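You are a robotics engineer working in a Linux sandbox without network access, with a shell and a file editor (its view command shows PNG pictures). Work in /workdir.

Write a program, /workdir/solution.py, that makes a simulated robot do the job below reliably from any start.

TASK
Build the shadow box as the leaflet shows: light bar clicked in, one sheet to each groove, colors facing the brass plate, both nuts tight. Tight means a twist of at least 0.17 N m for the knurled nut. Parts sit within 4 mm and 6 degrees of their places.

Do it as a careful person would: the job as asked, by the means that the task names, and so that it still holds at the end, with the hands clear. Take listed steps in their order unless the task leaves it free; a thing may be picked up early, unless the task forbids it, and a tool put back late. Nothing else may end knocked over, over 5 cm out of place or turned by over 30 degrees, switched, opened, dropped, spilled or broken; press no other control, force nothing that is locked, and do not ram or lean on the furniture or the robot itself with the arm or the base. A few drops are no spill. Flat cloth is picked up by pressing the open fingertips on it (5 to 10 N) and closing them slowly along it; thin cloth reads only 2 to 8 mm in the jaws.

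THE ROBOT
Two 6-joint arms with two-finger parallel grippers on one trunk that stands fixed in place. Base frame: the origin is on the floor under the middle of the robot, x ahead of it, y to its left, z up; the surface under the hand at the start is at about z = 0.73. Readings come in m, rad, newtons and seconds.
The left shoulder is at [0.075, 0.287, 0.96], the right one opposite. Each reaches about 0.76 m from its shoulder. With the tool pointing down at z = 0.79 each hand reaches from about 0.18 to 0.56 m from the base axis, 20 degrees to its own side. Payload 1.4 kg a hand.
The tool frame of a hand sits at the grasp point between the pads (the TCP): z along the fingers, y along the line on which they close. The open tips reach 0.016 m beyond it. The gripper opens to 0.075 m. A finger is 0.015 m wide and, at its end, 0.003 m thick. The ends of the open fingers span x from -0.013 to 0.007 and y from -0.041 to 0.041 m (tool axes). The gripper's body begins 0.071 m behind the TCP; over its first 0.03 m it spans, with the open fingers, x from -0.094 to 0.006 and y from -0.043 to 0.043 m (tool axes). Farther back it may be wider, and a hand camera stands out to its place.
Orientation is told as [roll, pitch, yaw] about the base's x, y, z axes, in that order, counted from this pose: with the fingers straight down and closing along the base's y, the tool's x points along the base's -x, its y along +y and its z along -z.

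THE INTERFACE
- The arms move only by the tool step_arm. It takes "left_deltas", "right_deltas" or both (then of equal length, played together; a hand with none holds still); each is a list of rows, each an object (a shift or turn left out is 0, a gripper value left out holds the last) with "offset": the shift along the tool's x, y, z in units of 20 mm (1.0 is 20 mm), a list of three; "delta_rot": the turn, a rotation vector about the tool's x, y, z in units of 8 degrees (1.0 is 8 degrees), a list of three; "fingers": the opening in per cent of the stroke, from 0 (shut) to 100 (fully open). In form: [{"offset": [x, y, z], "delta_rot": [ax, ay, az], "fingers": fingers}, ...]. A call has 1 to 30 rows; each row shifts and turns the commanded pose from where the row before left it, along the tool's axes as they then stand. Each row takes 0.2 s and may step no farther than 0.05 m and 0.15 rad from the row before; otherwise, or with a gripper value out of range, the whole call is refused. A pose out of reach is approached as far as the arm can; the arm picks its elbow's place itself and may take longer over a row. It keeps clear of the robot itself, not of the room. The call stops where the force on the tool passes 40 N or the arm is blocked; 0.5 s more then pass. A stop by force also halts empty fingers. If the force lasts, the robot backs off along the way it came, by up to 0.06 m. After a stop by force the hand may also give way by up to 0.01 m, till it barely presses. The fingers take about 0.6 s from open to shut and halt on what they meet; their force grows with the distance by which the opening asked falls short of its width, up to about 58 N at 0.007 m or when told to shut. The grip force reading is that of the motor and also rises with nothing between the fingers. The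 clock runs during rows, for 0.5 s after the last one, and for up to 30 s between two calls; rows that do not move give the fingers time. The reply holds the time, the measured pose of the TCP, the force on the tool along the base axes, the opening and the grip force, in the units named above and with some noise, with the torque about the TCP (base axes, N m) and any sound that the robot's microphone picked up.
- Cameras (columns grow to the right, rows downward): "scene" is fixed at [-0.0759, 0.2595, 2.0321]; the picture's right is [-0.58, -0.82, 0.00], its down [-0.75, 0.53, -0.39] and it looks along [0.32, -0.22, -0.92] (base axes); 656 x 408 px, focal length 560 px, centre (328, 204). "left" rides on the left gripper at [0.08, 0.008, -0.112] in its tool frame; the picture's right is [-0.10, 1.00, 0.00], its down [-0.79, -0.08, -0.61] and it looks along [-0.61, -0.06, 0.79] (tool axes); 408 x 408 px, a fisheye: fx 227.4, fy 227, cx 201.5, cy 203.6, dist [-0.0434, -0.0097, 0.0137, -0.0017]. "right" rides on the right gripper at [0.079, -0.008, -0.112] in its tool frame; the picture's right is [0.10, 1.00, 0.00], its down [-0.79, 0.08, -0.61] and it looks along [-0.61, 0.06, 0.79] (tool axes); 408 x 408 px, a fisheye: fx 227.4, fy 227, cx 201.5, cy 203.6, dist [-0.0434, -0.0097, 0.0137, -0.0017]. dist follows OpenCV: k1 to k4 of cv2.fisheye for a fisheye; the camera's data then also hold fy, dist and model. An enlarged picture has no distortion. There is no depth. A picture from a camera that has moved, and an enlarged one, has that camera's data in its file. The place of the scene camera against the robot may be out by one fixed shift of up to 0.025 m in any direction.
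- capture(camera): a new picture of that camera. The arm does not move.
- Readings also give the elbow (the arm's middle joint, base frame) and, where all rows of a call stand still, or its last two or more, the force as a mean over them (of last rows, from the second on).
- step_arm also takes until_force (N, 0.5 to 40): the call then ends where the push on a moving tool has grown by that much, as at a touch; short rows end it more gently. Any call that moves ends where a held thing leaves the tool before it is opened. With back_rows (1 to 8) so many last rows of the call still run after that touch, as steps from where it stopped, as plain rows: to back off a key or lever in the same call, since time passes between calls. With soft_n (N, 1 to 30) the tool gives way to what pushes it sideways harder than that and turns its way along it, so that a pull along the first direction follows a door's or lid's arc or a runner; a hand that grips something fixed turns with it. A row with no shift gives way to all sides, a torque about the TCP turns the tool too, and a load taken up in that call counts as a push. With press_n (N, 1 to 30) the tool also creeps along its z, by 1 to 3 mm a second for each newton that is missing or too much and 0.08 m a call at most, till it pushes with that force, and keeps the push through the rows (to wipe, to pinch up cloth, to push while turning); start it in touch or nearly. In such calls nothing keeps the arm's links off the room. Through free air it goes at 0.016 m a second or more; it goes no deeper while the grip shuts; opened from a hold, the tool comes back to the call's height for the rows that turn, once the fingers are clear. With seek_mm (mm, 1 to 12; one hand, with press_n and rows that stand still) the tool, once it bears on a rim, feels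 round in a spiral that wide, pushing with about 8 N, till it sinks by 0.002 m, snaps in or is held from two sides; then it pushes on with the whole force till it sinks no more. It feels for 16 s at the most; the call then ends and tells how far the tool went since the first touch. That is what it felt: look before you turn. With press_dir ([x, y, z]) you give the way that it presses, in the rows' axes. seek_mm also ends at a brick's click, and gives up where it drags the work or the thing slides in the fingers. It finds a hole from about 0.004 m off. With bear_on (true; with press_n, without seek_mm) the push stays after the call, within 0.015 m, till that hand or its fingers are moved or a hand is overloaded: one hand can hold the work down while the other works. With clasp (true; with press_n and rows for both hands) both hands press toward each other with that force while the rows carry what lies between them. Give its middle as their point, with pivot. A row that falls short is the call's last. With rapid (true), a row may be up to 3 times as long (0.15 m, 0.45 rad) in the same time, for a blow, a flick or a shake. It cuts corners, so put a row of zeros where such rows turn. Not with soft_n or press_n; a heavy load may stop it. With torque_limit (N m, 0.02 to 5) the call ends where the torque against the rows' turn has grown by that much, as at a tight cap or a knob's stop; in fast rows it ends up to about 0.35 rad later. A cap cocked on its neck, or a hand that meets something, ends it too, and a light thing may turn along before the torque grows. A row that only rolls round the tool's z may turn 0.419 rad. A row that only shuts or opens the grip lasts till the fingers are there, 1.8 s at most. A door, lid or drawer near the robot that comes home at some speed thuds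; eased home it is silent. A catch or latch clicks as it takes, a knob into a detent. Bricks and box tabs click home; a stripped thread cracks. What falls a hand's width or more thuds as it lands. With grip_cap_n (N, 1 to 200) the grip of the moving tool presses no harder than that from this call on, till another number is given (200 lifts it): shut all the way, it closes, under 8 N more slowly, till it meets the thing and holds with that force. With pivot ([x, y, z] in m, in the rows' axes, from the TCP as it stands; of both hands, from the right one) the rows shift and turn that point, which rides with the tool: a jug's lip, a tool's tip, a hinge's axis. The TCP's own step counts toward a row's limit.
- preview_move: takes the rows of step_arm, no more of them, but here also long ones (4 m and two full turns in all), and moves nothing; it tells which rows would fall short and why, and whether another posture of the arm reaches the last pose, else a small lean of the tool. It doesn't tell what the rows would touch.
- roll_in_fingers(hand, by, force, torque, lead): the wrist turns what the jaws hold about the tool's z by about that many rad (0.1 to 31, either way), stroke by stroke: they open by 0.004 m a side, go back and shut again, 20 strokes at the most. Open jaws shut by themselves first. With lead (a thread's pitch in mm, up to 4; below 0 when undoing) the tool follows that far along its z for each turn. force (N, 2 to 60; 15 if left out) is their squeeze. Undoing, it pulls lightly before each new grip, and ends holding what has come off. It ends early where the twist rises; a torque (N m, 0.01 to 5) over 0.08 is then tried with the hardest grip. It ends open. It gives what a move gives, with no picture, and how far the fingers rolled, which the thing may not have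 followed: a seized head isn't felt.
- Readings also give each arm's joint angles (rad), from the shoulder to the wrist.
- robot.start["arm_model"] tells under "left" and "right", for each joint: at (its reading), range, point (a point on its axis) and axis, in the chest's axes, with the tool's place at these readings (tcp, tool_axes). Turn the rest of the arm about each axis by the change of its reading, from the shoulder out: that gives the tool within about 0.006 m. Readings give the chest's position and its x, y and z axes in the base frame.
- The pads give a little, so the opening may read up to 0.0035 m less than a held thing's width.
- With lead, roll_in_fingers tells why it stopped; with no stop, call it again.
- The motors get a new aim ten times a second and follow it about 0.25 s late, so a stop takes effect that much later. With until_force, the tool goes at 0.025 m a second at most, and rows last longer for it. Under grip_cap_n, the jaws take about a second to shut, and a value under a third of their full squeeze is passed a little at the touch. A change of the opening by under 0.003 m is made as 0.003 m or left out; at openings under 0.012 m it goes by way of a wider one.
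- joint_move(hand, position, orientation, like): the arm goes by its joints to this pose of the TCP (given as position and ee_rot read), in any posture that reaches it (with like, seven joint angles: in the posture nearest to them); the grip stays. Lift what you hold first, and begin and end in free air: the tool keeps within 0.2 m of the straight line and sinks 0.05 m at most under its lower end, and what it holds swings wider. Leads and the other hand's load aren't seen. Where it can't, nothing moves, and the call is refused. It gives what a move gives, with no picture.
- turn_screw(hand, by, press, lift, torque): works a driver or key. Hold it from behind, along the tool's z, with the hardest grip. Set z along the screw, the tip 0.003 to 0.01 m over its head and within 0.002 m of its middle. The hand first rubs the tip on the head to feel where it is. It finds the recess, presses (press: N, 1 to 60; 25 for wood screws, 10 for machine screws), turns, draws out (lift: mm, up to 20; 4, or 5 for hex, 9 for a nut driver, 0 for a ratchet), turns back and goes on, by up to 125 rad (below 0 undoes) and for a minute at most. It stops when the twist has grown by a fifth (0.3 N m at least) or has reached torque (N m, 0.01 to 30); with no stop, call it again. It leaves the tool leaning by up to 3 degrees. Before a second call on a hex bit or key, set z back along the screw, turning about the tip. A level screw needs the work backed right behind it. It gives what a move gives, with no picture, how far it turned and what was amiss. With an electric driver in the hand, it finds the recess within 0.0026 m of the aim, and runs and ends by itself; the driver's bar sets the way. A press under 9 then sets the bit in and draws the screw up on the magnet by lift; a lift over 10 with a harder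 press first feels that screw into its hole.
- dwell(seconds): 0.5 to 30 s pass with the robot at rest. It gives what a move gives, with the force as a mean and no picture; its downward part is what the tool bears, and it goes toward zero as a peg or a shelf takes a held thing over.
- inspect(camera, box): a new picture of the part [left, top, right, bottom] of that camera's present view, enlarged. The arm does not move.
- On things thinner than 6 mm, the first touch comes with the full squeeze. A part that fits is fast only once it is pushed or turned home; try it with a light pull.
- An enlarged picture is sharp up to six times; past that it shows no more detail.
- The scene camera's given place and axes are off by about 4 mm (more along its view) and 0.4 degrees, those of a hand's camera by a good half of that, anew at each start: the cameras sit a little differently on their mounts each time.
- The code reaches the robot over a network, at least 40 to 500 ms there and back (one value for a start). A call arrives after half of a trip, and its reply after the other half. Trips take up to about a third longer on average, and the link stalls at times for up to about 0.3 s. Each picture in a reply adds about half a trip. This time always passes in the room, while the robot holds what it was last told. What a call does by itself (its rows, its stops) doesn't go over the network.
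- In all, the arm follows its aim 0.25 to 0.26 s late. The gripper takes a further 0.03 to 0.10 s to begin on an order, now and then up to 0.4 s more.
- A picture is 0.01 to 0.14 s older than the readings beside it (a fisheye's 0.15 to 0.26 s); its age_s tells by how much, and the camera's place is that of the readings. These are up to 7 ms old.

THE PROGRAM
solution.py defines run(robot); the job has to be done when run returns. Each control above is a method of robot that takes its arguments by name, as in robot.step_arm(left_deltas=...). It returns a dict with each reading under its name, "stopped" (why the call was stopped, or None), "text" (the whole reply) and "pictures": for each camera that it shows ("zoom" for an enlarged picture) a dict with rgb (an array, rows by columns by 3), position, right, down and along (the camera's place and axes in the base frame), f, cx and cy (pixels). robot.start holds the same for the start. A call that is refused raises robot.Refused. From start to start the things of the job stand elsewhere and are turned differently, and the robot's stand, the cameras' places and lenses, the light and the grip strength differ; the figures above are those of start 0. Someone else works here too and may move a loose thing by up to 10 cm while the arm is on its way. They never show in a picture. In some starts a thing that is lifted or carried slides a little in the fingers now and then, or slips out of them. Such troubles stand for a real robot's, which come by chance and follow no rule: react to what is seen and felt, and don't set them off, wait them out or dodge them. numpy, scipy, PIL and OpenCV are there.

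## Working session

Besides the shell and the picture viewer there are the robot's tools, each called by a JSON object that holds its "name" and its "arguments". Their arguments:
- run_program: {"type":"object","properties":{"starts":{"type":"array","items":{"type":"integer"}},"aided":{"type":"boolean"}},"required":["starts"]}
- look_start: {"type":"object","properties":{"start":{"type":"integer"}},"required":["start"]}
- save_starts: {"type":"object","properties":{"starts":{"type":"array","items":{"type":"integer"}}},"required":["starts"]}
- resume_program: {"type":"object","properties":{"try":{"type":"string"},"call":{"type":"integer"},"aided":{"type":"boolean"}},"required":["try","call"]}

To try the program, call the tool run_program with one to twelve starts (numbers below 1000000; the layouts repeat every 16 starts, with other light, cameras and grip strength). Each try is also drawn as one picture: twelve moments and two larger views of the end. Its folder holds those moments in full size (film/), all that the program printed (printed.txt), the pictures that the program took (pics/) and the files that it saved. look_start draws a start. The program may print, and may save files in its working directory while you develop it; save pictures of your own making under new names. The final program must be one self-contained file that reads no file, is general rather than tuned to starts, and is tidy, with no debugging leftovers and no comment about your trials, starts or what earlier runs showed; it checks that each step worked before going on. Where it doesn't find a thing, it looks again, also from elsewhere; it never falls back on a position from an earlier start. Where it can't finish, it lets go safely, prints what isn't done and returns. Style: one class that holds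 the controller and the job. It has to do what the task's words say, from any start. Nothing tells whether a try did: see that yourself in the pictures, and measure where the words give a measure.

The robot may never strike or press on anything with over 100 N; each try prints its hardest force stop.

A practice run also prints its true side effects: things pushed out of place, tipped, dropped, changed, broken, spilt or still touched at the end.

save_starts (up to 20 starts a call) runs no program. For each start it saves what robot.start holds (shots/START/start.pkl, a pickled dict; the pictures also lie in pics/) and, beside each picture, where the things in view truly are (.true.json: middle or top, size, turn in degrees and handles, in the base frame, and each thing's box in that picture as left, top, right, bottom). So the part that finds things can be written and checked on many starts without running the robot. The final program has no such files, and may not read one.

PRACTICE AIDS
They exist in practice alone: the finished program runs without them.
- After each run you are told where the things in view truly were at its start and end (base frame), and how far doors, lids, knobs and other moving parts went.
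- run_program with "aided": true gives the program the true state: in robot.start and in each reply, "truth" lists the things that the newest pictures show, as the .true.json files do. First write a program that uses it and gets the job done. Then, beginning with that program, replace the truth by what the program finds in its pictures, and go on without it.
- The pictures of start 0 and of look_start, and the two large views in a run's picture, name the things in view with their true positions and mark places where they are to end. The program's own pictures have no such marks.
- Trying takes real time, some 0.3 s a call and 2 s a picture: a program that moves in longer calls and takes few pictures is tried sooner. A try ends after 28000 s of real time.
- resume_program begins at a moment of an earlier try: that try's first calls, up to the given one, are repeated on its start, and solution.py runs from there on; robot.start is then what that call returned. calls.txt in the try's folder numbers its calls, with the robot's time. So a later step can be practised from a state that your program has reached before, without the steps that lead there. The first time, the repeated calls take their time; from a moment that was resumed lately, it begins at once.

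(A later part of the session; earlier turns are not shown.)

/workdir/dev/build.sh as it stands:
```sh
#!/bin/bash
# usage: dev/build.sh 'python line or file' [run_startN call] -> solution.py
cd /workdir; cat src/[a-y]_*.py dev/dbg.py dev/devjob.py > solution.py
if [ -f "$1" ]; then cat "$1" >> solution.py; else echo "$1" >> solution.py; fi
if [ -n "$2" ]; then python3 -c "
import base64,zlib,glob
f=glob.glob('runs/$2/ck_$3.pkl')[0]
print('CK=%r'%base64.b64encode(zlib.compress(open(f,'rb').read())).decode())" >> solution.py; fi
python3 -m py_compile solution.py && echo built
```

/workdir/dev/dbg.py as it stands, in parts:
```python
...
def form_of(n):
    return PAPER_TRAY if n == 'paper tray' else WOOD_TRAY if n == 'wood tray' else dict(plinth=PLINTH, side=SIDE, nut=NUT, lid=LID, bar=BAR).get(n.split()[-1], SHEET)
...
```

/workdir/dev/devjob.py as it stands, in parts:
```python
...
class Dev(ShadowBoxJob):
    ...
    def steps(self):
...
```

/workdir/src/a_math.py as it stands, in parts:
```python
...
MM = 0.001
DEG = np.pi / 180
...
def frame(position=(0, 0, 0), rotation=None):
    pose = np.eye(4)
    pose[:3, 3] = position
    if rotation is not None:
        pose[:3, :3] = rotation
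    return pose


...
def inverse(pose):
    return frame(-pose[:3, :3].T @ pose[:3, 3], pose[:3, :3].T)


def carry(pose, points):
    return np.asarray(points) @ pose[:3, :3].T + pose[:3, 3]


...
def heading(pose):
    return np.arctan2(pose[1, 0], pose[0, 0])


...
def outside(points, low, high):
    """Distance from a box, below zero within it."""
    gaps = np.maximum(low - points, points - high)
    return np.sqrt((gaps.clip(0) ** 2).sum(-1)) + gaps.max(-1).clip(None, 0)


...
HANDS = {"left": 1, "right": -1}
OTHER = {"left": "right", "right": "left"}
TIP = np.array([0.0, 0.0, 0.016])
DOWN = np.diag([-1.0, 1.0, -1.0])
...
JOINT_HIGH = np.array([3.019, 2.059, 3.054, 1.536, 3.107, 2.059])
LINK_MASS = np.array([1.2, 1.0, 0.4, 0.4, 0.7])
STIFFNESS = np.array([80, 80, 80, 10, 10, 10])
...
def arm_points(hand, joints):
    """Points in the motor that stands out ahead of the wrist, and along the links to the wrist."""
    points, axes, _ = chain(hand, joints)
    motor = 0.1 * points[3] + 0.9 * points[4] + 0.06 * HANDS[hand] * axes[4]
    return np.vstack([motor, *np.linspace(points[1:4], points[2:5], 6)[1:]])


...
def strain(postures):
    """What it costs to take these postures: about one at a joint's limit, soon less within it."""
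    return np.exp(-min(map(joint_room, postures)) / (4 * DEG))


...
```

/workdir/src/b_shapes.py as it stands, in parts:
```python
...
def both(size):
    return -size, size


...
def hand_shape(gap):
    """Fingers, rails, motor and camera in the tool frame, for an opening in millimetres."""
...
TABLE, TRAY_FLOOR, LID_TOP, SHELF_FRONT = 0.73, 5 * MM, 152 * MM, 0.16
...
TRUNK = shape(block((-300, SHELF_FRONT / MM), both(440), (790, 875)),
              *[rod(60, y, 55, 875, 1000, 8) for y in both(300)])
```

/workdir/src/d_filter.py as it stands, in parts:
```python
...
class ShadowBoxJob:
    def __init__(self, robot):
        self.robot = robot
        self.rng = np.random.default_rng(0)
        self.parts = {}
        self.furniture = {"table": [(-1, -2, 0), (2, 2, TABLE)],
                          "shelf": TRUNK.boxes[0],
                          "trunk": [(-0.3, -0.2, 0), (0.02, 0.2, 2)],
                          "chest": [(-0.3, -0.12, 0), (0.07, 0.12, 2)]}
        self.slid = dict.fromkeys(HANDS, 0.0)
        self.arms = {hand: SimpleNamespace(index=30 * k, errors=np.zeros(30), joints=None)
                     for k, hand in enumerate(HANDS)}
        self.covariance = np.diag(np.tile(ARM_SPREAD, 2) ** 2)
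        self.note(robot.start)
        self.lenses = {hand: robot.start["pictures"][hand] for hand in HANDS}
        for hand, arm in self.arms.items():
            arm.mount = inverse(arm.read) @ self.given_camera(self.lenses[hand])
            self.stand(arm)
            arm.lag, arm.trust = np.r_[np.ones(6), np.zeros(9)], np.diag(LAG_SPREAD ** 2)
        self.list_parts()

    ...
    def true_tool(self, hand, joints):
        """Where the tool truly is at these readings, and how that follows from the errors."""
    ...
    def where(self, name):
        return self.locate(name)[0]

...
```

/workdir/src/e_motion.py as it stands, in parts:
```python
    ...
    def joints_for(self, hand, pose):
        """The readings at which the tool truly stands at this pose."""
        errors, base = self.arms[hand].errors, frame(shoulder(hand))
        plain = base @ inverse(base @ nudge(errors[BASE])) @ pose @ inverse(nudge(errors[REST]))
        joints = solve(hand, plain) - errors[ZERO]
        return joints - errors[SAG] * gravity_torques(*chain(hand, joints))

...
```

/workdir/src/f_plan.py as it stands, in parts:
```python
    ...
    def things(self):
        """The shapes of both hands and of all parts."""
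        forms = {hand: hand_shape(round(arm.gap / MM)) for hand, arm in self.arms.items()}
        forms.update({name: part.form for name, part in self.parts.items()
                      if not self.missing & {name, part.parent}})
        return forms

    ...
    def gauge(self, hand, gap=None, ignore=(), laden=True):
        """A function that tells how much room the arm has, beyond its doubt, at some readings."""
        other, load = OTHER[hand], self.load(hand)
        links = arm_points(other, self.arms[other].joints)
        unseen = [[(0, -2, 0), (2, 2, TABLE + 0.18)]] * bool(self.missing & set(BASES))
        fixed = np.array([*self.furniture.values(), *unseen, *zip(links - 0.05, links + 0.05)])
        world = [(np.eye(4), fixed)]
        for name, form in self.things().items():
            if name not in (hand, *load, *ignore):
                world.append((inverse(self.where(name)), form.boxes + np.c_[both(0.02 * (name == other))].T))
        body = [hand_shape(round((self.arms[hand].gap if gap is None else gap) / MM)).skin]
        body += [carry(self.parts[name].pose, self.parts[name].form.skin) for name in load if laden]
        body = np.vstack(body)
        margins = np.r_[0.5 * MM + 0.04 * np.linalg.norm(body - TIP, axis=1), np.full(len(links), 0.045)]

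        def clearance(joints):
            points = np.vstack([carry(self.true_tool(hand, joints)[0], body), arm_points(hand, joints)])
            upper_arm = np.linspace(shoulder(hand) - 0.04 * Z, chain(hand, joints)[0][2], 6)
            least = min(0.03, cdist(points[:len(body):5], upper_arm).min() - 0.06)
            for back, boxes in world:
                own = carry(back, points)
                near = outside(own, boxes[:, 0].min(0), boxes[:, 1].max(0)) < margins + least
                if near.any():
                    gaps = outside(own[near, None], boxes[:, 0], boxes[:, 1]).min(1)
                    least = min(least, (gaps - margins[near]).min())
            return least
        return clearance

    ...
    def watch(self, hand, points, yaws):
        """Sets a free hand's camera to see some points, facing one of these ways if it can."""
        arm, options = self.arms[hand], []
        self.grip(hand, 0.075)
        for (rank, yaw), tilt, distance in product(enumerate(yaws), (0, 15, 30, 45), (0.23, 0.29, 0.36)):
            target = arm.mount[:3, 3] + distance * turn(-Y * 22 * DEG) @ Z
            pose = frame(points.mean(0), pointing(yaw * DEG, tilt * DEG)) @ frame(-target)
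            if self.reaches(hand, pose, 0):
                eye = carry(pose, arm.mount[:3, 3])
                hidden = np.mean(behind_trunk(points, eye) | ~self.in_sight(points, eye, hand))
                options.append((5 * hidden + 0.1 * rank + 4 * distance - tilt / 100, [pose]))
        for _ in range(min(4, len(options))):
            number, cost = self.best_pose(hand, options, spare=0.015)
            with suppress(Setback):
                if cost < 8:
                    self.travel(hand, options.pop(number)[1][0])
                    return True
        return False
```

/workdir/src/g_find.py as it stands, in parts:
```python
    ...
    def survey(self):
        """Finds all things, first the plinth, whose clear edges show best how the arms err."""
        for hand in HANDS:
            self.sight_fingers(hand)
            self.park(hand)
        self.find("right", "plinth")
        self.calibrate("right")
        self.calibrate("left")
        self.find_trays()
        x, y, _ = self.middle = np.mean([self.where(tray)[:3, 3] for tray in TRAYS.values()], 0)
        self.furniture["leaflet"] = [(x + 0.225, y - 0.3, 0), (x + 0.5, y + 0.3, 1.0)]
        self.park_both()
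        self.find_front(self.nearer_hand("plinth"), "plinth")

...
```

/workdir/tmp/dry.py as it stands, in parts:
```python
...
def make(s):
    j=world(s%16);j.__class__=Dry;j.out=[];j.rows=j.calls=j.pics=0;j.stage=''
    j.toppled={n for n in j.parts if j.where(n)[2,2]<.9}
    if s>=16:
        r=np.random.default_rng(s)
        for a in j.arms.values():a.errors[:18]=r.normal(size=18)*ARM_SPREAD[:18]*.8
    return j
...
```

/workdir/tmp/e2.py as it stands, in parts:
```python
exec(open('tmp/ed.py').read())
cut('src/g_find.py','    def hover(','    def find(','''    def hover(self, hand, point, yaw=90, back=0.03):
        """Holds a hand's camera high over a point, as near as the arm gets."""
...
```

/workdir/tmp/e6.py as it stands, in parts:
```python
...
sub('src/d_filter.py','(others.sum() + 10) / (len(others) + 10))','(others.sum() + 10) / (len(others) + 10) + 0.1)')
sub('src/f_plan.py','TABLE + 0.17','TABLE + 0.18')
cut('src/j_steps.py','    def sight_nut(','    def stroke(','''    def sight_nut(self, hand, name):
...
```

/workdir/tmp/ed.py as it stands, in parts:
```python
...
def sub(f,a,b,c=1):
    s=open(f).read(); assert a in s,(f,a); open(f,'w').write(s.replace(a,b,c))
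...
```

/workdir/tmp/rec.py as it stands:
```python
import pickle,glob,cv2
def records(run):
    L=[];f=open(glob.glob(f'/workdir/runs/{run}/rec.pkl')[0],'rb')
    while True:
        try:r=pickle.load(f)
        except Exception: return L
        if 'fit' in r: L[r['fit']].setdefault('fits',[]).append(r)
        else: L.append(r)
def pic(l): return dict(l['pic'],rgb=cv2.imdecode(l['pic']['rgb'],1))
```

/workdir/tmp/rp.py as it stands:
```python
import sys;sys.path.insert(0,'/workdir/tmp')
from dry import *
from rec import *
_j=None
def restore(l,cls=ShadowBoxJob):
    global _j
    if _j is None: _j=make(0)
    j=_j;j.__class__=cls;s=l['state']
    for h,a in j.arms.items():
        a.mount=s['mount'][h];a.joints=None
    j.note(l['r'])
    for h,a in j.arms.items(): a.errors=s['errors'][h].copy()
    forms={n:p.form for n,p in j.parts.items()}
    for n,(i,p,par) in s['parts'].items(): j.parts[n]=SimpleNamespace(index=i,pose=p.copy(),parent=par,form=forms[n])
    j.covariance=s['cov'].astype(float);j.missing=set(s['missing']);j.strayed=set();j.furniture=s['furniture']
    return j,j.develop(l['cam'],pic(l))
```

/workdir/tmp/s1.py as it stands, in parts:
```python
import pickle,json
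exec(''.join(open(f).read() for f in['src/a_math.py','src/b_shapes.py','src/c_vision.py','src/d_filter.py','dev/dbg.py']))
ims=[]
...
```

```bash
cd /workdir && cat tmp/ed.py && cat > tmp/e1.py <<'E'
exec(open('tmp/ed.py').read())
sub('src/g_find.py','''        self.furniture["leaflet"] = [(x + 0.225, y - 0.3, 0), (x + 0.5, y + 0.3, 1.0)]
''','''        self.furniture += [box + (x, y, 0) for box in LEAFLET]
''')
sub('src/d_filter.py','''        self.furniture = {"table": [(-1, -2, 0), (2, 2, TABLE)],
                          "shelf": TRUNK.boxes[0],
                          "trunk": [(-0.3, -0.2, 0), (0.02, 0.2, 2)],
                          "chest": [(-0.3, -0.12, 0), (0.07, 0.12, 2)]}
''','''        self.furniture = list(FURNITURE)
''')
sub('src/f_plan.py','*self.furniture.values()','*self.furniture')
sub('src/f_plan.py','spare=0.015','spare=0.012')
open('src/b_shapes.py','a').write('''# Boxes to keep clear of: the table, the shelf, the robot's back and its chest.
FURNITURE = [[(-1, -2, 0), (2, 2, TABLE)], TRUNK.boxes[0],
             [(-0.3, -0.2, 0), (0.02, 0.2, 2)], [(-0.3, -0.12, 0), (0.07, 0.12, 2)]]
# The leaning leaflet as a flight of steps, measured from midway between the trays.
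LEAFLET = np.array([[(0.225 + 0.035 * k, -0.33, 0), (0.5, 0.3, 0.8 + 0.067 * k)] for k in range(4)])
''')
E
python3 tmp/e1.py; grep -n "furniture" dev/*.py tmp/feas.py tmp/ck.py tmp/rp.py tmp/dry.py
```

```text
import os;os.chdir('/workdir')
def sub(f,a,b,c=1):
    s=open(f).read(); assert a in s,(f,a); open(f,'w').write(s.replace(a,b,c))
def cut(f,a,b,new):
    s=open(f).read();i=s.index(a);k=s.index(b,i) if b else len(s);open(f,'w').write(s[:i]+new+s[k:])
dev/dbg.py:32:    job.furniture["leaflet"] = [(x + 0.225, y - 0.3, 0), (x + 0.5, y + 0.3, 1.0)]; job.missing = set()
dev/devjob.py:116:            parts={n: (p.index, p.pose.copy(), p.parent) for n, p in self.parts.items()}, furniture=self.furniture, missing=set(self.missing))
tmp/rp.py:15:    j.covariance=s['cov'].astype(float);j.missing=set(s['missing']);j.strayed=set();j.furniture=s['furniture']
```

```bash
cd /workdir && cat dev/dbg.py && cat dev/devjob.py && cat tmp/feas.py && cat tmp/rp.py
```

```text
np.set_printoptions(precision=2, suppress=True, linewidth=200)
def overlay(job, picture, fit=None, names=None, sc=2):
    im = cv2.resize(picture['rgb'][..., ::-1], None, fx=sc, fy=sc, interpolation=cv2.INTER_CUBIC)
    if fit is not None and hasattr(fit, 'marks'): m = fit.marks; hits = m.hits
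    else:
        m = job.marks_on(picture, names); job.lay(picture, m); hits = np.ones(len(m.own))
    for p, h in zip(m.pixels, hits):
        cv2.circle(im, (int(p[0]*sc*16-8), int(p[1]*sc*16-8)), 7*sc, (0, 255, 0) if h > .4 else (0, 0, 255), -1, cv2.LINE_AA, 4)
    return im
def sheet(ims, name, n=4):
    ims = list(ims); ims += [ims[0]*0]*(-len(ims) % n)
    cv2.imwrite(name, np.vstack([np.hstack(ims[i:i+n]) for i in range(0, len(ims), n)]))
def show(pose): 
    t = twist_of(pose); return '%s %s' % (np.round(t[:3]/MM, 1), np.round(t[3:]/DEG, 2))
def true_poses(truth):
    T = {}
    for t in truth:
        n = {'shadow box plinth': 'plinth', 'paper-cut tray': 'paper tray', 'woodwork tray': 'wood tray', 'grooved side': 'side', 'knurled nut': 'nut', 'shadow box lid': 'lid'}.get(t['name'], t['name'].replace(' paper-cut', ''))
        if 'foot_top_z' in t: T.setdefault(n, []).append(spot(*t['centre'][:2], t['foot_top_z'][0], t['yaw']*DEG) @ (BAR.rests[1] if n == 'light bar' and t.get('tilt', 0) > 45 else np.eye(4)))
    return T
def form_of(n):
    return PAPER_TRAY if n == 'paper tray' else WOOD_TRAY if n == 'wood tray' else dict(plinth=PLINTH, side=SIDE, nut=NUT, lid=LID, bar=BAR).get(n.split()[-1], SHEET)
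def seed_truth(job, truth):
    T = true_poses(truth)
    for n in ['plinth', 'paper tray', 'wood tray', 'lid', 'light bar']: job.put(n, T[n][0], spread(1, 1, .2, yaw=.5), form=form_of(n))
    for n, p in zip(('left side', 'right side'), sorted(T['side'], key=lambda p: p[0, 3])): job.put(n, inverse(job.where('paper tray')) @ p, spread(1, 1, .2, .2, .5, .5), 'paper tray', SIDE)
    for n, p in zip(('right nut', 'left nut'), T['nut']): job.put(n, p, spread(1, 1, .2), form=NUT)
    for h in HANDS:
        for n in RACKED[h]: job.put(n, inverse(job.where(TRAYS[h])) @ T[n][0], spread(1, 2, .3, 2, .1, .5), TRAYS[h], SHEET)
    job.middle = np.mean([job.where(t)[:3, 3] for t in TRAYS.values()], axis=0); x, y, _ = job.middle
    job.furniture["leaflet"] = [(x + 0.225, y - 0.3, 0), (x + 0.5, y + 0.3, 1.0)]; job.missing = set()
    for n in LOOSE: job.attach(n, 'wood tray', spread(1, 1, .2, yaw=.5))

import pickle, time, traceback, base64, zlib, re
LOG = open('log.txt', 'w'); REC = open('rec.pkl', 'wb')
def say(*a): print(*a, file=LOG, flush=True)
class Counted:
    fuse = None
    def __init__(self, robot, n=0): self.r = robot; self.n = n; self.start = robot.start; self.Refused = robot.Refused; self.t = 0; self.truth = []; self.known = {}; self.watch(robot.start)
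    def watch(self, r):
        if not r.get('truth'): return
        self.truth = r['truth']; T = {}
        for t in r['truth']: T.setdefault(t['name'], []).append(np.r_[np.array(t['centre']) / MM, t.get('yaw', 0), t.get('tilt', 0)])
        for n, ps in T.items():
            old = self.known.setdefault(n, [])
            for p in ps:
                if not any(np.linalg.norm((p - q)[:3]) < 6 and abs(p - q)[4] < 4 for q in old[-40:] if len(ps) > 1 or 'nut' in n or 'side' in n or q is old[-1]):
                    if old: say('   truth#%d %s %s' % (self.n, n, np.round(p).astype(int)))
                    old.append(p)
    def __getattr__(self, name):
        f = getattr(self.r, name)
        def call(**k):
            self.n += 1
            key = self.fuse and self.fuse[0] + '_deltas'
            if name == 'step_arm' and key in k and 'offset' in k[key][0]:
                rows = k[key]
                if self.fuse[1] < len(rows):
                    i, w = self.fuse[1:]; self.fuse = None; rows = rows[:i + 3][:28]; rows[min(i, len(rows) - 1)]['fingers'] = w
                    r = f(**{key: rows + [{}, {}]}); self.n += 1; r = f(**{key: [{'fingers': 0}]}); self.t = r['t']; say('   #%d DROPPED' % self.n)
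                    return dict(r, text='out of reach')
                self.fuse[1] -= len(rows)
            r = f(**k); self.t = r.get('t', self.t)
            extra = [l for l in r['text'].split('\n') if l.strip() and not re.match(r'(t:|left_|right_|chest|left joints|right joints|picture|camera|stops so far)', l)]
            if name not in ('inspect', 'capture') and extra: say('   #%d %s: %s' % (self.n, name, ' | '.join(extra)[:600]))
            self.watch(r)
            return r
        return call
class Dev(ShadowBoxJob):
    missing = set(); done = 0; aims = None; tag = 'start'; shots = 0
    def __init__(self, robot, ck=None):
        if ck is None: super().__init__(Counted(robot)); return
        d = pickle.loads(zlib.decompress(base64.b64decode(ck)))
        self.robot = Counted(robot, d.pop('calls')); self.__dict__.update(d); self.shots = 0
        for n, p in self.parts.items(): p.form = form_of(n)
        for a in self.arms.values(): a.push = getattr(a, 'push', 0 * Z); a.anchor = getattr(a, 'anchor', a.read[:3, 3])
        self.note(robot.start) if 'left_position' in robot.start else None
    def check(self, tag):
        d = {k: v for k, v in self.__dict__.items() if k not in ('robot', 'parts', 'reply', 'lenses')}
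        d['parts'] = {n: SimpleNamespace(**{**vars(p), 'form': None}) for n, p in self.parts.items()}
        d['lenses'] = {n: dict(l, rgb=np.zeros(l['rgb'].shape[:2], bool)) for n, l in self.lenses.items()}
        d['calls'] = self.robot.n
        pickle.dump(d, open('ck_%d.pkl' % self.robot.n, 'wb')); say('== %s: checkpoint %d t=%.0f cpu=%.0f' % (tag, self.robot.n, self.robot.t, time.process_time()))
    def steps(self):
        def wrapped(title, step):
            def f():
                self.tag = title.split(' the ')[-1]; self.aims = None
                try: step()
                except Setback as e: say('!! %s: %s @%s' % (self.tag, e, '>'.join(l.name for l in traceback.extract_tb(e.__traceback__)[1:]))); self.peek(); raise
                self.done += 1; self.peek(False); self.check(title)
            return f
        return [(t, wrapped(t, s)) for t, s in super().steps()][self.done:STOP]
    def take_over(self, hand, name, *a):
        super().take_over(hand, name, *a)
        if DROPS.get(name): k = DROPS[name].pop(0); self.robot.fuse = k and [hand, k, (self.arms[hand].gap + .006) / .075 * 100]
    def peek(self, tell=True):
        if PEEK:
            self.robot.capture(camera='scene'); T = true_poses(self.robot.truth); out = []
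            for n in self.things().keys() - HANDS.keys():
                ps = T.get(n) or T.get(n.split()[-1])
                if ps:
                    d = min((p - self.where(n) for p in ps), key=lambda d: np.linalg.norm(d[:3, 3]))[:3, 3] / MM
                    if np.linalg.norm(d) > 14: out.append('%s %s' % (n, np.round(d)))
            if out and tell: say('   ?? model off:', *out)
    def recover(self, lost):
        self.check('before recovery %s' % (lost,)); self.aims = None
        try: super().recover(lost)
        except Setback as e: say('!! recovery: %s' % e); raise
    def develop(self, hand, picture):
        self.shots += 1
        pickle.dump(dict(number=self.shots - 1, cam=hand, pic=dict(picture, rgb=cv2.imencode('.png', picture['rgb'])[1]), tag=self.tag, r={k: v for k, v in self.reply.items() if k not in ('pictures', 'text', 'truth')}, truth=self.robot.truth, call=self.robot.n, state=self.snapshot()), REC); REC.flush()
        return dict(super().develop(hand, picture), number=self.shots - 1)
    def match(self, picture, names):
        f = super().match(picture, names); f.number = picture['number']; f.names = names; self.tried.append(f)
        pickle.dump(dict(fit=picture['number'], names=names, q=f.quality, px=f.marks.pixels if f.count else None, hits=f.marks.hits if f.count else None), REC)
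        return f
    tried = []
    def pick_out(self, hand, name, *a):
        Dev.tried = []; Dev.bests = []; r = super().pick_out(hand, name, *a); p = r.start[1][name] @ nudge(r.change[self.parts[name].index:][:6]) if r else np.eye(4)
        say(' pick[%d] %s %s %s' % (r.number if r else -1, hand, name, 'at %s %.0f' % (np.round(p[:3, 3] / MM), heading(p) / DEG) if r and r.likeness > LIKELY else 'NONE'), *['%.2f' % f.likeness for f in self.bests], 'ev %.0f' % r.evidence if r else ''); return r
    bests = []
    def either_way(self, *a): f = super().either_way(*a); self.bests.append(f); return f
    def find_front(self, hand, name):
        super().find_front(hand, name); say(' front[%d] %s %s' % (self.shots - 1, name, heading(self.where(name)) // DEG), *['%.0f/%.2f' % (f.evidence, f.likeness) for f in self.tried[-2:]])
    def see(self, picture, *names, **k):
        h = picture['hand']; before = {n: inverse(self.where(h)) @ self.where(n) for n in names[:2]}; Dev.tried = []
        r = super().see(picture, *names, **k); f = max(self.tried, key=lambda f: f.quality)
        say(' see[%d] %s q%s n%d s%.1f%s' % (picture['number'], h, '/'.join('%.2f' % f.quality for f in self.tried), f.count, f.surprise, '' if r else ' FAIL'),
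            '; '.join('%s %s' % (n, show(inverse(before[n]) @ inverse(self.where(h)) @ self.where(n))) for n in before), ' '.join('%.2f/%d' % (f.marks.hits[f.marks.part == k].sum() / max(1, (f.marks.part == k).sum()), (f.marks.part == k).sum()) for k in range(len(names))) if f.count and len(names) > 1 else '')
        if self.aims and r: say('      rel', show(inverse(self.where('plinth') @ self.aims[1]) @ self.where(self.aims[0])))
        return r
    def bring(self, hand, name, place, *a): self.aims = name, place; super().bring(hand, name, place, *a)
    def off_place(self, name, place): say('   off', name, show(inverse(self.where('plinth') @ place) @ self.where(name))); return super().off_place(name, place)
    def sort_sheets(self, hand):
        super().sort_sheets(hand); say(' sorted', [(n, round(self.parts[n].pose[1, 3] / MM)) for n in RACKED[hand]])
    def stroke(self, hand, name, yaws, *a):
        r = super().stroke(hand, name, yaws, *a); say(' stroke', name, round((yaws[0] - yaws[-1]) / DEG), 'turned %.0f' % (r[0] / DEG), r[1], 'h %.1f' % (self.parts[name].pose[2, 3] / MM - 152), [(t['centre'][2], t['yaw']) for t in self.robot.truth if 'nut' in t['name'] or 'lid' in t['name']]); return r
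    def watch(self, hand, *a):
        r = super().watch(hand, *a); say(' watch', hand, r, round(heading(self.where(hand) @ frame(rotation=DOWN)) / DEG)); return r
    def grip(self, hand, gap, **k):
        g = super().grip(hand, gap, **k); say(' grip %s %.1f -> %.1f (%.0f N)' % (hand, gap / MM, g / MM, self.reply[hand + '_grip_force'])); return g
    def play(self, hand, path, *a, **k):
        try: super().play(hand, path, *a, **k)
        finally:
            arm = self.arms[hand]
            say(' move#%d %s rows %d at %s lag %s F %s Tz %.2f gap %.1f' % (self.robot.n, hand, len(path), np.round(self.where(hand)[:3, 3] / MM).astype(int), np.round(self.err(hand, self.true_tool(hand, arm.wish)[0]), 1), arm.force, self.reply[hand + '_torque'][2], arm.gap / MM))
    def snapshot(self):
        return dict(mount={h: a.mount for h, a in self.arms.items()}, cov=self.covariance.astype(np.float32), errors={h: a.errors.copy() for h, a in self.arms.items()},
            parts={n: (p.index, p.pose.copy(), p.parent) for n, p in self.parts.items()}, furniture=self.furniture, missing=set(self.missing))
    def err(self, hand, pose):
        a = self.where(hand); return np.r_[(a[:3, 3] - pose[:3, 3]) / MM, twist_of(a @ inverse(pose))[3:] / DEG]
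def P(p, yaw=0, tilt=0, lean=0): return frame(p, pointing(yaw * DEG, tilt * DEG, lean * DEG))
CK = None; STOP = None; DROPS = {}; PEEK = True
def body(j): j.run()
def run(robot):
    j = Dev(robot, CK)
    try: body(j)
    except Exception: tb = traceback.format_exc().split('\n'); say('!! ERROR', ' '.join([l.split()[-1] for l in tb if 'File' in l] + tb[-2:])); print(tb[-2]); j.check('fail')
    REC.flush(); say('end t=%.0f' % j.robot.t)
import sys;sys.path.insert(0,'dev')
from off import *
def truth(s):
    th={}
    for c in ['scene','left','right']:
        for t in json.load(open(f'/workdir/shots/{s}/pics/000_{c}.true.json'))['things']: th[(t['name'],tuple(t['centre']))]=t
    return list(th.values())
def world(s):
    j=ShadowBoxJob(SimpleNamespace(start=pickle.load(open(f'/workdir/shots/{s}/start.pkl','rb'))))
    seed_truth(j,truth(s))
    for h,sd in HANDS.items(): j.arms[h].joints=solve(h,frame((0.21, 0.44 * sd, 1.02), pointing(40 * DEG * sd, 10 * DEG)))
    return j
def pin(tip,yaw,tilt,lean=0): return frame(np.array(tip)*MM,pointing(yaw*DEG,tilt*DEG,lean*DEG))@frame(-TIP)
def rep(j,hand,name,params,stations,gap,pref=lambda p:0,ign=()):
    opts=[(pref(p),[s@pin(*p) for s in stations]) for p in params]
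    t=time.time();k,c=j.best_pose(hand,opts,gap,ignore=[name,*ign]);cl=j.gauge(hand,gap,[name,*ign])
    qs=[j.joints_for(hand,p) for p in opts[k][1]]
    return '%s %s c%.2f room %s cl %s'%(name,params[k],c,[round(joint_room(q)/DEG) for q in qs],[round(cl(q)/MM) for q in qs])
if __name__=='__main__':
  for s in map(int,sys.argv[1:]):
    j=world(s);tx=(j.where('paper tray')[0,3]+j.where('wood tray')[0,3])/2;my=(j.where('paper tray')[1,3]+j.where('wood tray')[1,3])/2
    PL=spot(max(.27,tx-.11),my,TABLE,-np.pi/2);j.put('plinth',PL,spread());print('---',s,PL[:2,3])
    j.put('side0',PL@spot(-.07825,0,.008),spread());j.put('side1',PL@spot(.07825,0,.008,np.pi),spread())
    for k,n in enumerate('back moon fir squirrel cat rabbit front'.split()):
        hand='right' if n in('back','front') else 'left'
        G=PL@spot(0,(3-k)*.014,.0255);W=j.where(n)
        params=[((x,0,100),0 if hand=='right' else 180,t,l) for x in(-30,-15,0,15,30) for t in(0,10,15,20,25,30,35,40) for l in (0,)]
        params=[(a,180 if hand=='right' else 0,c,d) for a,b,c,d in params]
        print(rep(j,hand,n,params,[W,lifted(W,.03),lifted(G,.122),G],.007,lambda p:abs(p[0][0])*.002))
        j.put(n,G,spread())
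import sys;sys.path.insert(0,'/workdir/tmp')
from dry import *
from rec import *
_j=None
def restore(l,cls=ShadowBoxJob):
    global _j
    if _j is None: _j=make(0)
    j=_j;j.__class__=cls;s=l['state']
    for h,a in j.arms.items():
        a.mount=s['mount'][h];a.joints=None
    j.note(l['r'])
    for h,a in j.arms.items(): a.errors=s['errors'][h].copy()
    forms={n:p.form for n,p in j.parts.items()}
    for n,(i,p,par) in s['parts'].items(): j.parts[n]=SimpleNamespace(index=i,pose=p.copy(),parent=par,form=forms[n])
    j.covariance=s['cov'].astype(float);j.missing=set(s['missing']);j.strayed=set();j.furniture=s['furniture']
    return j,j.develop(l['cam'],pic(l))
```

```bash
cd /workdir && cat > tmp/e1.py <<'E'
exec(open('tmp/ed.py').read())
sub('dev/dbg.py','job.furniture["leaflet"] = [(x + 0.225, y - 0.3, 0), (x + 0.5, y + 0.3, 1.0)]','job.furniture += [box + (x, y, 0) for box in LEAFLET]')
sub('dev/devjob.py',"        for n, p in self.parts.items(): p.form = form_of(n)\n","        for n, p in self.parts.items(): p.form = form_of(n)\n        if isinstance(self.furniture, dict): self.furniture = FURNITURE + [box + (*self.middle[:2], 0) for box in LEAFLET]\n")
sub('tmp/rp.py',"j.furniture=s['furniture']","j.furniture=list(s['furniture'].values()) if isinstance(s['furniture'],dict) else s['furniture']")
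E
python3 tmp/e1.py; (python3 tmp/dry.py 0 1 2 3 4 5 6 7 > tmp/d1.txt 2>&1 &  python3 tmp/dry.py 8 9 10 11 12 13 14 15 > tmp/d2.txt 2>&1; wait); cat tmp/d1.txt tmp/d2.txt
```

```text
0: rows 2969 47s
1: rows 2934 55s
2: rows 2845 45s | !tight light bar 0.5
3: rows 2909 46s
4: rows 3164 45s | !tight light bar 0.4
5: rows 2828 45s | !tight light bar 0.4 | ligh none
6: rows 2860 40s
7: rows 2989 41s | ligh none
8: rows 2987 45s
9: rows 3209 66s | !tight light bar 0.3 | !tight light bar -12.0
10: rows 3258 51s
11: rows 3255 45s
12: rows 3215 47s
13: rows 2835 44s | ligh none
14: rows 2832 43s
15: rows 2856 41s
```

```bash
cd /workdir && cat > tmp/t1.py <<'E'
import sys;sys.path.insert(0,'tmp')
import dry
from dry import *
dry.V=True
def why(j,hand,q,gap,ignore):
    gap=j.arms[hand].gap if gap is None else gap
    body=carry(j.true_tool(hand,q)[0],hand_shape(round(gap/MM)).skin);b0=hand_shape(round(gap/MM)).skin
    L=arm_points(hand,q);pts=np.vstack([body,L]);m=np.r_[.5*MM+.04*np.linalg.norm(b0-TIP,axis=1),np.full(len(L),.045)]
    res=[];O=arm_points(OTHER[hand],j.arms[OTHER[hand]].joints)
    W=[('F%d'%k,np.eye(4),np.array([v])) for k,v in enumerate(j.furniture)]+[('O%d'%k,np.eye(4),np.array([[p-.05,p+.05]])) for k,p in enumerate(O)]+[(n,inverse(j.where(n)),f.boxes+np.c_[both(.02*(n==OTHER[hand]))].T) for n,f in j.things().items() if n not in (hand,*ignore)]
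    for n,back,boxes in W:
        g=outside(carry(back,pts)[:,None],boxes[:,0],boxes[:,1]).min(1)-m;k=g.argmin()
        res.append((round(float(g[k])/MM,1),n,'link%d'%(k-len(body)) if k>=len(body) else str(np.round(b0[k]/MM))))
    return sorted(res)[:2]
class D(Dry):
    def best_pose(self,hand,options,gap=None,ignore=(),spare=0.0):
        r=super().best_pose(hand,options,gap,ignore,spare)
        if self.stage in('light bar',) and len(options)>1 and self.n<4:
            cl=self.gauge(hand,gap,ignore,laden=False);self.n+=1;print('--',hand,ignore,spare,len(options))
            for n in sorted(range(len(options)),key=lambda n:options[n][0]+sum(np.exp((spare-cl(self.joints_for(hand,p)))/.002) for p in options[n][1])+strain([self.joints_for(hand,p) for p in options[n][1]]))[:3]:
                c,ps=options[n];qs=[self.joints_for(hand,p) for p in ps]
                print(' ',n,'*'*int(n==r[0]),'%.2f'%c,np.round(ps[0][:3,3]/MM),round(heading(ps[0]@frame(rotation=DOWN))/DEG),'tilt',round(np.arccos(-ps[-1][2,2])/DEG),[round(float(cl(q)/MM)) for q in qs],'strain %.1f'%strain(qs),why(self,hand,qs[np.argmin([cl(q) for q in qs])],gap,ignore))
        return r
if __name__=='__main__':
  for s in map(int,sys.argv[1:]):
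    j=make(s);j.__class__=D;j.n=0
    for title,f in j.steps()[:3]:
        j.stage=title.split(' the ')[-1];f()
    print(s,j.out,j.toppled)
E
python3 tmp/t1.py 9 5 7
```

```text
-- right () 0.012 98
  3 * 2.44 [ 283. -255.  836.] -3 tilt 15 [28] strain 0.0 [(28.5, 'F1', '[ 104.  -20. -105.]'), (57.4, 'front pane', '[-72.  48. -41.]')]
  0  2.59 [ 309. -257.  841.] -3 tilt 0 [28] strain 0.0 [(28.3, 'front pane', '[-62.  48. -37.]'), (48.1, 'back board', '[-97.  48. -53.]')]
  1  2.83 [ 286. -255.  897.] -3 tilt 0 [30] strain 0.0 [(70.2, 'F2', 'link1'), (85.3, 'front pane', '[-32.  46. -12.]')]
-- left ['light bar'] 0.0 44
  43 * 1.50 [ 317. -227.  752.] -93 tilt 10 [-9, -7] strain 64.0 [(-9.0, 'plinth', '[  49.  -13. -119.]'), (-3.6, 'lid', '[ -8. -15.  12.]')]
  38  1.50 [ 317. -230.  752.] 87 tilt 0 [-1, 6] strain 2302.4 [(-0.7, 'wood tray', '[  7. -15.  16.]'), (4.3, 'F0', '[  7. -15.  16.]')]
  42  1.50 [ 317. -233.  752.] 87 tilt 10 [-5, -6] strain 4107.4 [(-6.5, 'plinth', '[-86.   2. -95.]'), (10.7, 'F1', 'link13')]
-- right ['light bar'] 0.0 44
  38 * 1.50 [ 317. -230.  752.] 87 tilt 0 [0, 18] strain 0.0 [(0.3, 'wood tray', '[  7. -15.  16.]'), (5.3, 'F0', '[  7. -15.  16.]')]
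  36  1.50 [ 313. -300.  752.] 87 tilt 0 [0, 17] strain 0.0 [(0.3, 'wood tray', '[  7. -15.  16.]'), (5.3, 'F0', '[  7. -15.  16.]')]
  39  1.50 [ 317. -230.  752.] -93 tilt 0 [0, 19] strain 0.0 [(0.3, 'wood tray', '[  7. -15.  16.]'), (5.3, 'F0', '[  7. -15.  16.]')]
-- right () 0.0 1517
  1061 * 0.28 [ 384.  -34. 1006.] -88 tilt 43 [30, 30] strain 0.1 [(72.3, 'F2', 'link1'), (88.2, 'F1', 'link1')]
  1441  -0.59 [ 377.  -37. 1014.] -102 tilt 35 [30, 30] strain 1.4 [(70.2, 'F2', 'link1'), (88.4, 'F1', 'link1')]
  478  -0.59 [ 378.  -37. 1012.] -102 tilt 37 [30, 30] strain 1.6 [(71.3, 'F2', 'link1'), (87.8, 'F1', 'link1')]
9 ['part -96/53/29/0.7', 'ligh -3/53/23/0.7', '!tight light bar 0.3', '!tight light bar -12.0', 'ligh 75/23/36/0.8'] set()
-- right ['light bar'] 0.0 36
  30 * -0.06 [ 384. -420.  760.] 90 tilt 0 [0, 6, 4, 13] strain 0.0 [(0.4, 'front pane', '[-95. -44. -86.]'), (8.0, 'wood tray', '[  7. -11.  16.]')]
  20  0.10 [ 384. -403.  760.] 90 tilt 10 [1, 6, 3, 7] strain 0.0 [(1.1, 'front pane', '[-90. -44. -69.]'), (6.8, 'wood tray', '[  7. -11.  16.]')]
  1  0.14 [ 384. -380.  760.] -90 tilt 0 [0, 6, 4, 13] strain 0.0 [(0.4, 'front pane', '[-95.  44. -87.]'), (8.0, 'wood tray', '[  7. -11.  16.]')]
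-- left () 0.012 55
  54 * 6.39 [256. 102. 882.] -75 tilt 45 [0] strain 0.0 [(-0.2, 'left side', '[ 5. 38. 16.]'), (28.3, 'squirrel', '[ 104.   20. -105.]')]
  32  2.02 [210.  80. 882.] -60 tilt 45 [-4] strain 0.1 [(-3.9, 'left side', '[ 7. 40. 16.]'), (0.3, 'F1', '[ 104.  -20. -105.]')]
  29  1.76 [228.  48. 928.] -60 tilt 30 [-5] strain 0.0 [(-5.0, 'O0', '[-97.  65. -53.]'), (13.2, 'O12', '[-95.   0. -62.]')]
-- left () 0.012 55
  54 * 6.39 [256. 102. 882.] -75 tilt 45 [0] strain 0.0 [(-0.2, 'left side', '[ 5. 38. 16.]'), (28.3, 'squirrel', '[ 104.   20. -105.]')]
  32  2.02 [210.  80. 882.] -60 tilt 45 [-4] strain 0.1 [(-3.9, 'left side', '[ 7. 40. 16.]'), (0.3, 'F1', '[ 104.  -20. -105.]')]
  29  1.76 [228.  48. 928.] -60 tilt 30 [-5] strain 0.0 [(-5.0, 'O0', '[-97.  65. -53.]'), (13.2, 'O12', '[-95.   0. -62.]')]
-- left () 0.012 55
  54 * 6.39 [256. 102. 882.] -75 tilt 45 [0] strain 0.0 [(-0.2, 'left side', '[ 5. 38. 16.]'), (28.3, 'squirrel', '[ 104.   20. -105.]')]
  32  2.02 [210.  80. 882.] -60 tilt 45 [-4] strain 0.1 [(-3.9, 'left side', '[ 7. 40. 16.]'), (0.3, 'F1', '[ 104.  -20. -105.]')]
  29  1.76 [228.  48. 928.] -60 tilt 30 [-5] strain 0.0 [(-5.0, 'O0', '[-97.  65. -53.]'), (13.2, 'O12', '[-95.   0. -62.]')]
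5 ['part 58/38/23/0.7', '!tight light bar 0.4', 'ligh none'] set()
-- right ['light bar'] 0.0 36
  30 * -0.06 [ 434. -420.  760.] 90 tilt 0 [3, 8, 4, 13] strain 0.0 [(3.4, 'front pane', '[-95. -44. -86.]'), (8.0, 'wood tray', '[  7. -11.  16.]')]
  1  0.14 [ 434. -380.  760.] -90 tilt 0 [3, 8, 4, 13] strain 0.0 [(3.4, 'front pane', '[-95.  44. -87.]'), (8.0, 'wood tray', '[  7. -11.  16.]')]
  20  0.10 [ 434. -403.  760.] 90 tilt 10 [4, 8, 3, 7] strain 0.0 [(2.8, 'plinth', '[  7. -11.  16.]'), (28.8, 'F0', '[  7. -11.  16.]')]
-- left () 0.012 55
  7 * 1.14 [197.  34. 928.] -45 tilt 30 [2] strain 0.0 [(1.6, 'F3', '[ 104.  -20. -125.]'), (13.8, 'O12', '[-97.  38. -53.]')]
  32  2.02 [210.  93. 881.] -60 tilt 45 [0] strain 0.1 [(0.1, 'F1', '[ 104.  -20. -105.]'), (27.5, 'left side', '[-4. 40. 16.]')]
  54  2.22 [257. 114. 881.] -75 tilt 45 [-2] strain 0.0 [(-2.3, 'left side', '[ 5. 38. 16.]'), (32.8, 'F1', '[ 104.  -20. -113.]')]
-- left () 0.012 55
  7 * 1.14 [197.  34. 928.] -45 tilt 30 [2] strain 0.0 [(1.6, 'F3', '[ 104.  -20. -125.]'), (13.8, 'O12', '[-97.  38. -53.]')]
  32  2.02 [210.  93. 881.] -60 tilt 45 [0] strain 0.1 [(0.1, 'F1', '[ 104.  -20. -105.]'), (27.5, 'left side', '[-4. 40. 16.]')]
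  54  2.22 [257. 114. 881.] -75 tilt 45 [-2] strain 0.0 [(-2.3, 'left side', '[ 5. 38. 16.]'), (32.8, 'F1', '[ 104.  -20. -113.]')]
-- left () 0.012 55
  7 * 1.14 [197.  34. 928.] -45 tilt 30 [2] strain 0.0 [(1.6, 'F3', '[ 104.  -20. -125.]'), (13.8, 'O12', '[-97.  38. -53.]')]
  32  2.02 [210.  93. 881.] -60 tilt 45 [0] strain 0.1 [(0.1, 'F1', '[ 104.  -20. -105.]'), (27.5, 'left side', '[-4. 40. 16.]')]
  54  2.22 [257. 114. 881.] -75 tilt 45 [-2] strain 0.0 [(-2.3, 'left side', '[ 5. 38. 16.]'), (32.8, 'F1', '[ 104.  -20. -113.]')]
7 ['part -3/23/23/0.5', 'ligh none'] set()
```

```bash
cd /workdir && sed -i 's/+ 0.06 \* HANDS\[hand\] \* axes\[4\]/+ 0.045 * HANDS[hand] * axes[4]/' src/a_math.py && (python3 tmp/dry.py -v 5 7 10 > tmp/d1.txt 2>&1 &  python3 tmp/dry.py -v 13 0 9 > tmp/d2.txt 2>&1; wait); cat tmp/d1.txt tmp/d2.txt
```

```text
5: rows 2837 46s | part 58/38/23/0.7 | !tight light bar 0.4 | ligh none | righ -75/38/36/1.0 | left 75/38/36/1.0 | shee 0/53/23/1.0 | back -50/23/36/1.0 | moon 65/23/36/1.0 | fir 65/38/36/1.0 | squi 65/38/36/1.0 | cat 65/38/36/1.0 | rabb 65/38/36/1.0 | fron -115/23/36/1.0 | lid -60/23/36/0.5
7: rows 2962 44s | part -3/23/23/0.5 | ligh none | righ -75/38/36/1.0 | left 75/38/36/1.0 | shee -0/53/23/1.0 | shee 0/53/23/1.0 | back -50/23/36/1.0 | moon 65/23/36/1.0 | fir 65/23/36/0.8 | squi 65/23/36/1.0 | cat 65/38/36/1.0 | rabb 65/38/36/1.0 | fron -115/23/36/1.0 | lid -60/23/36/0.5
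10: rows 3262 52s | part -13/23/23/0.7 | wood tray at [   0. -158.] | ligh -45/38/36/1.0 | righ -90/23/36/1.0 | left 75/38/36/1.0 | paper tray at [  56. -158.] | shee 0/53/23/1.0 | shee -15/53/23/1.0 | back -50/23/36/1.0 | moon 35/23/36/1.0 | fir 50/23/36/1.0 | squi 50/23/36/1.0 | cat 65/23/36/1.0 | rabb 65/23/36/1.0 | fron -65/23/36/1.0 | lid -45/23/36/0.6 | paper tray at [   0. -158.]
13: rows 2843 52s | part -14/38/23/0.7 | ligh none | righ -75/38/36/1.0 | left 75/38/36/1.0 | shee 0/53/23/1.0 | shee -15/53/23/1.0 | back -50/23/36/1.0 | moon 65/23/36/1.0 | fir 65/38/36/1.0 | squi 65/38/36/1.0 | cat 65/38/36/1.0 | rabb 65/38/36/1.0 | fron -115/23/36/1.0 | lid -60/23/36/0.5
0: rows 2933 40s | part 100/53/23/0.5 | ligh none | righ -75/38/36/1.0 | left 75/38/36/1.0 | paper tray at [ 56. 158.] | shee -0/53/23/1.0 | shee 0/53/23/1.0 | back -50/23/36/1.0 | moon 65/23/36/1.0 | fir 65/23/36/0.8 | squi 65/23/36/1.0 | cat 65/23/36/1.0 | rabb 65/23/36/1.0 | fron -115/23/36/1.0 | lid -60/23/36/0.5 | paper tray at [-30. 158.]
9: rows 3209 68s | part -96/53/29/0.7 | ligh -3/53/23/0.7 | !tight light bar 0.3 | !tight light bar -12.0 | ligh 75/23/36/0.8 | righ -75/38/36/1.0 | left 75/38/36/1.0 | paper tray at [ 56. 158.] | shee 0/53/23/1.0 | back -50/23/36/1.0 | moon 65/23/36/1.0 | fir 50/23/36/1.0 | squi 65/23/36/1.0 | cat 65/23/36/1.0 | rabb 65/23/36/1.0 | fron -65/23/36/1.0 | lid -60/23/36/0.5 | paper tray at [-30. 158.]
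```

```bash
cd /workdir && cat > tmp/e1.py <<'E'
exec(open('tmp/ed.py').read())
sub('src/a_math.py','0.045 * HANDS[hand] * axes[4]','0.055 * HANDS[hand] * axes[4]')
sub('src/a_math.py','LINK_MASS = np','GIRTH = np.r_[0.035, np.full(15, 0.047)]\nLINK_MASS = np')
sub('src/f_plan.py','*zip(links - 0.05, links + 0.05)])','*np.stack([links - GIRTH[:, None], links + GIRTH[:, None]], 1)])')
sub('src/f_plan.py','np.full(len(links), 0.045)]','GIRTH]')
E
python3 tmp/e1.py; sed -i "s/np.array(\[\[p-.05,p+.05\]\])/np.array([[p-GIRTH[k],p+GIRTH[k]]])/; s/np.full(len(L),.045)/GIRTH/; s/self.n<4/self.n<2/" tmp/t1.py;  (python3 tmp/t1.py 0 5 > tmp/d1.txt 2>&1 &  python3 tmp/t1.py 7 13 > tmp/d2.txt 2>&1; wait); cat tmp/d1.txt tmp/d2.txt | grep -v 'right\|front pane'
```

```text
  30 * -0.06 [ 328. -348.  760.] 88 tilt 0 [4, 9, 4, 13] strain 0.0 [(4.0, 'plinth', '[  7. -11.  16.]'), (30.0, 'F0', '[  7. -11.  16.]')]
  1  0.14 [ 330. -308.  760.] -92 tilt 0 [4, 9, 4, 13] strain 0.0 [(4.0, 'plinth', '[  7. -11.  16.]'), (30.0, 'F0', '[  7. -11.  16.]')]
  20  0.10 [ 329. -331.  760.] 88 tilt 10 [5, 9, 3, 7] strain 0.0 [(2.8, 'plinth', '[  7. -11.  16.]'), (28.8, 'F0', '[  7. -11.  16.]')]
-- left () 0.012 60
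0 ['part 100/53/23/0.5', 'ligh -45/38/36/1.0', '!tight release light bar -1.1'] set()
-- left () 0.012 55
5 ['part 58/38/23/0.7', '!tight light bar 0.4', 'ligh -60/38/36/0.9', '!tight release light bar -4.0'] set()
  20  0.10 [ 434. -403.  760.] 90 tilt 10 [4, 8, 3, 7] strain 0.0 [(2.8, 'plinth', '[  7. -11.  16.]'), (28.8, 'F0', '[  7. -11.  16.]')]
-- left () 0.012 55
7 ['part -3/23/23/0.5', 'ligh -60/38/36/0.9', '!tight release light bar -3.3'] set()
  20  0.10 [ 434. -403.  760.] 90 tilt 10 [4, 8, 3, 7] strain 0.0 [(2.8, 'plinth', '[  7. -11.  16.]'), (28.8, 'F0', '[  7. -11.  16.]')]
-- left () 0.012 55
13 ['part -14/38/23/0.7', 'ligh -60/38/36/0.9', '!tight release light bar -3.6'] set()
```

```bash
cd /workdir && dev/build.sh '' && cat tmp/s.sh
```

```text
built
#!/bin/bash
# s.sh RUN [pattern]: summary of a batch
for d in $(ls -dv /workdir/runs/$1_start*); do echo "--${d##*start}: $(grep '^==' $d/log.txt | grep -v recovery | tail -1 | cut -c4-) $(tail -1 $d/log.txt | cut -c1-12)"; grep -E "${2:-^!!|FAIL|NONE|step_arm: [^h]|thud|\?\?}" $d/log.txt | sed 's/  */ /g; s/; the commanded pose is now the measured one//; s/\[ /[/g' | cut -c1-${W:-130} | uniq | head -${N:-8}; done
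```

{"name": "run_program", "arguments": {"starts": [61], "aided": true}}

```text
start 61: the program ran to its end; ended at 1583 s after 883 calls; force stops 0; side effects: none; picture: runs/054_start61/film.png
truly, at the start (base frame, m): shadow box plinth middle [0.424, -0.09, 0.813], turned -104.0 degrees; grooved side middle [0.335, 0.095, 0.801], turned -90.0 degrees; grooved side middle [0.485, 0.095, 0.801], turned -90.0 degrees; rabbit paper-cut middle [0.412, 0.228, 0.791], turned -90.0 degrees; cat paper-cut middle [0.536, 0.228, 0.791], turned -90.0 degrees; squirrel paper-cut middle [0.288, 0.228, 0.791], turned -90.0 degrees; fir paper-cut middle [0.474, 0.228, 0.791], turned -90.0 degrees; moon paper-cut middle [0.349, 0.228, 0.791], turned -90.0 degrees; front pane middle [0.489, -0.4, 0.791], turned -90.0 degrees; back board middle [0.539, -0.4, 0.791], turned -90.0 degrees; shadow box lid middle [0.327, -0.4, 0.753], turned -90.0 degrees; light bar middle [0.434, -0.4, 0.744], turned -90.0 degrees; knurled nut middle [0.43, -0.289, 0.742], turned 80.0 degrees; knurled nut middle [0.456, -0.489, 0.742], turned 117.0 degrees; paper-cut tray middle [0.41, 0.19, 0.742], turned -90.0 degrees; woodwork tray middle [0.41, -0.4, 0.742], turned -90.0 degrees
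truly, at the end (base frame, m): shadow box plinth middle [0.292, -0.079, 0.813], turned -91.0 degrees; grooved side middle [0.291, -0.157, 0.805], turned 89.0 degrees; rabbit paper-cut middle [0.264, -0.079, 0.813], turned -91.0 degrees; cat paper-cut middle [0.278, -0.081, 0.813], turned -91.0 degrees; squirrel paper-cut middle [0.293, -0.08, 0.813], turned -91.0 degrees; fir paper-cut middle [0.307, -0.082, 0.813], turned -91.0 degrees; moon paper-cut middle [0.321, -0.08, 0.813], turned -91.0 degrees; front pane middle [0.251, -0.077, 0.813], turned -91.0 degrees; shadow box lid middle [0.293, -0.08, 0.889], turned -91.0 degrees; knurled nut middle [0.291, -0.178, 0.89], turned 67.0 degrees; woodwork tray middle [0.412, -0.402, 0.742], turned -90.0 degrees; paper-cut tray middle [0.41, 0.19, 0.742], turned -90.0 degrees
Setback: the right arm has stopped: stopped in row 7 (right hand): the held thing left the tool; the commanded pose is now the measured one.
The shadow box is built.
```

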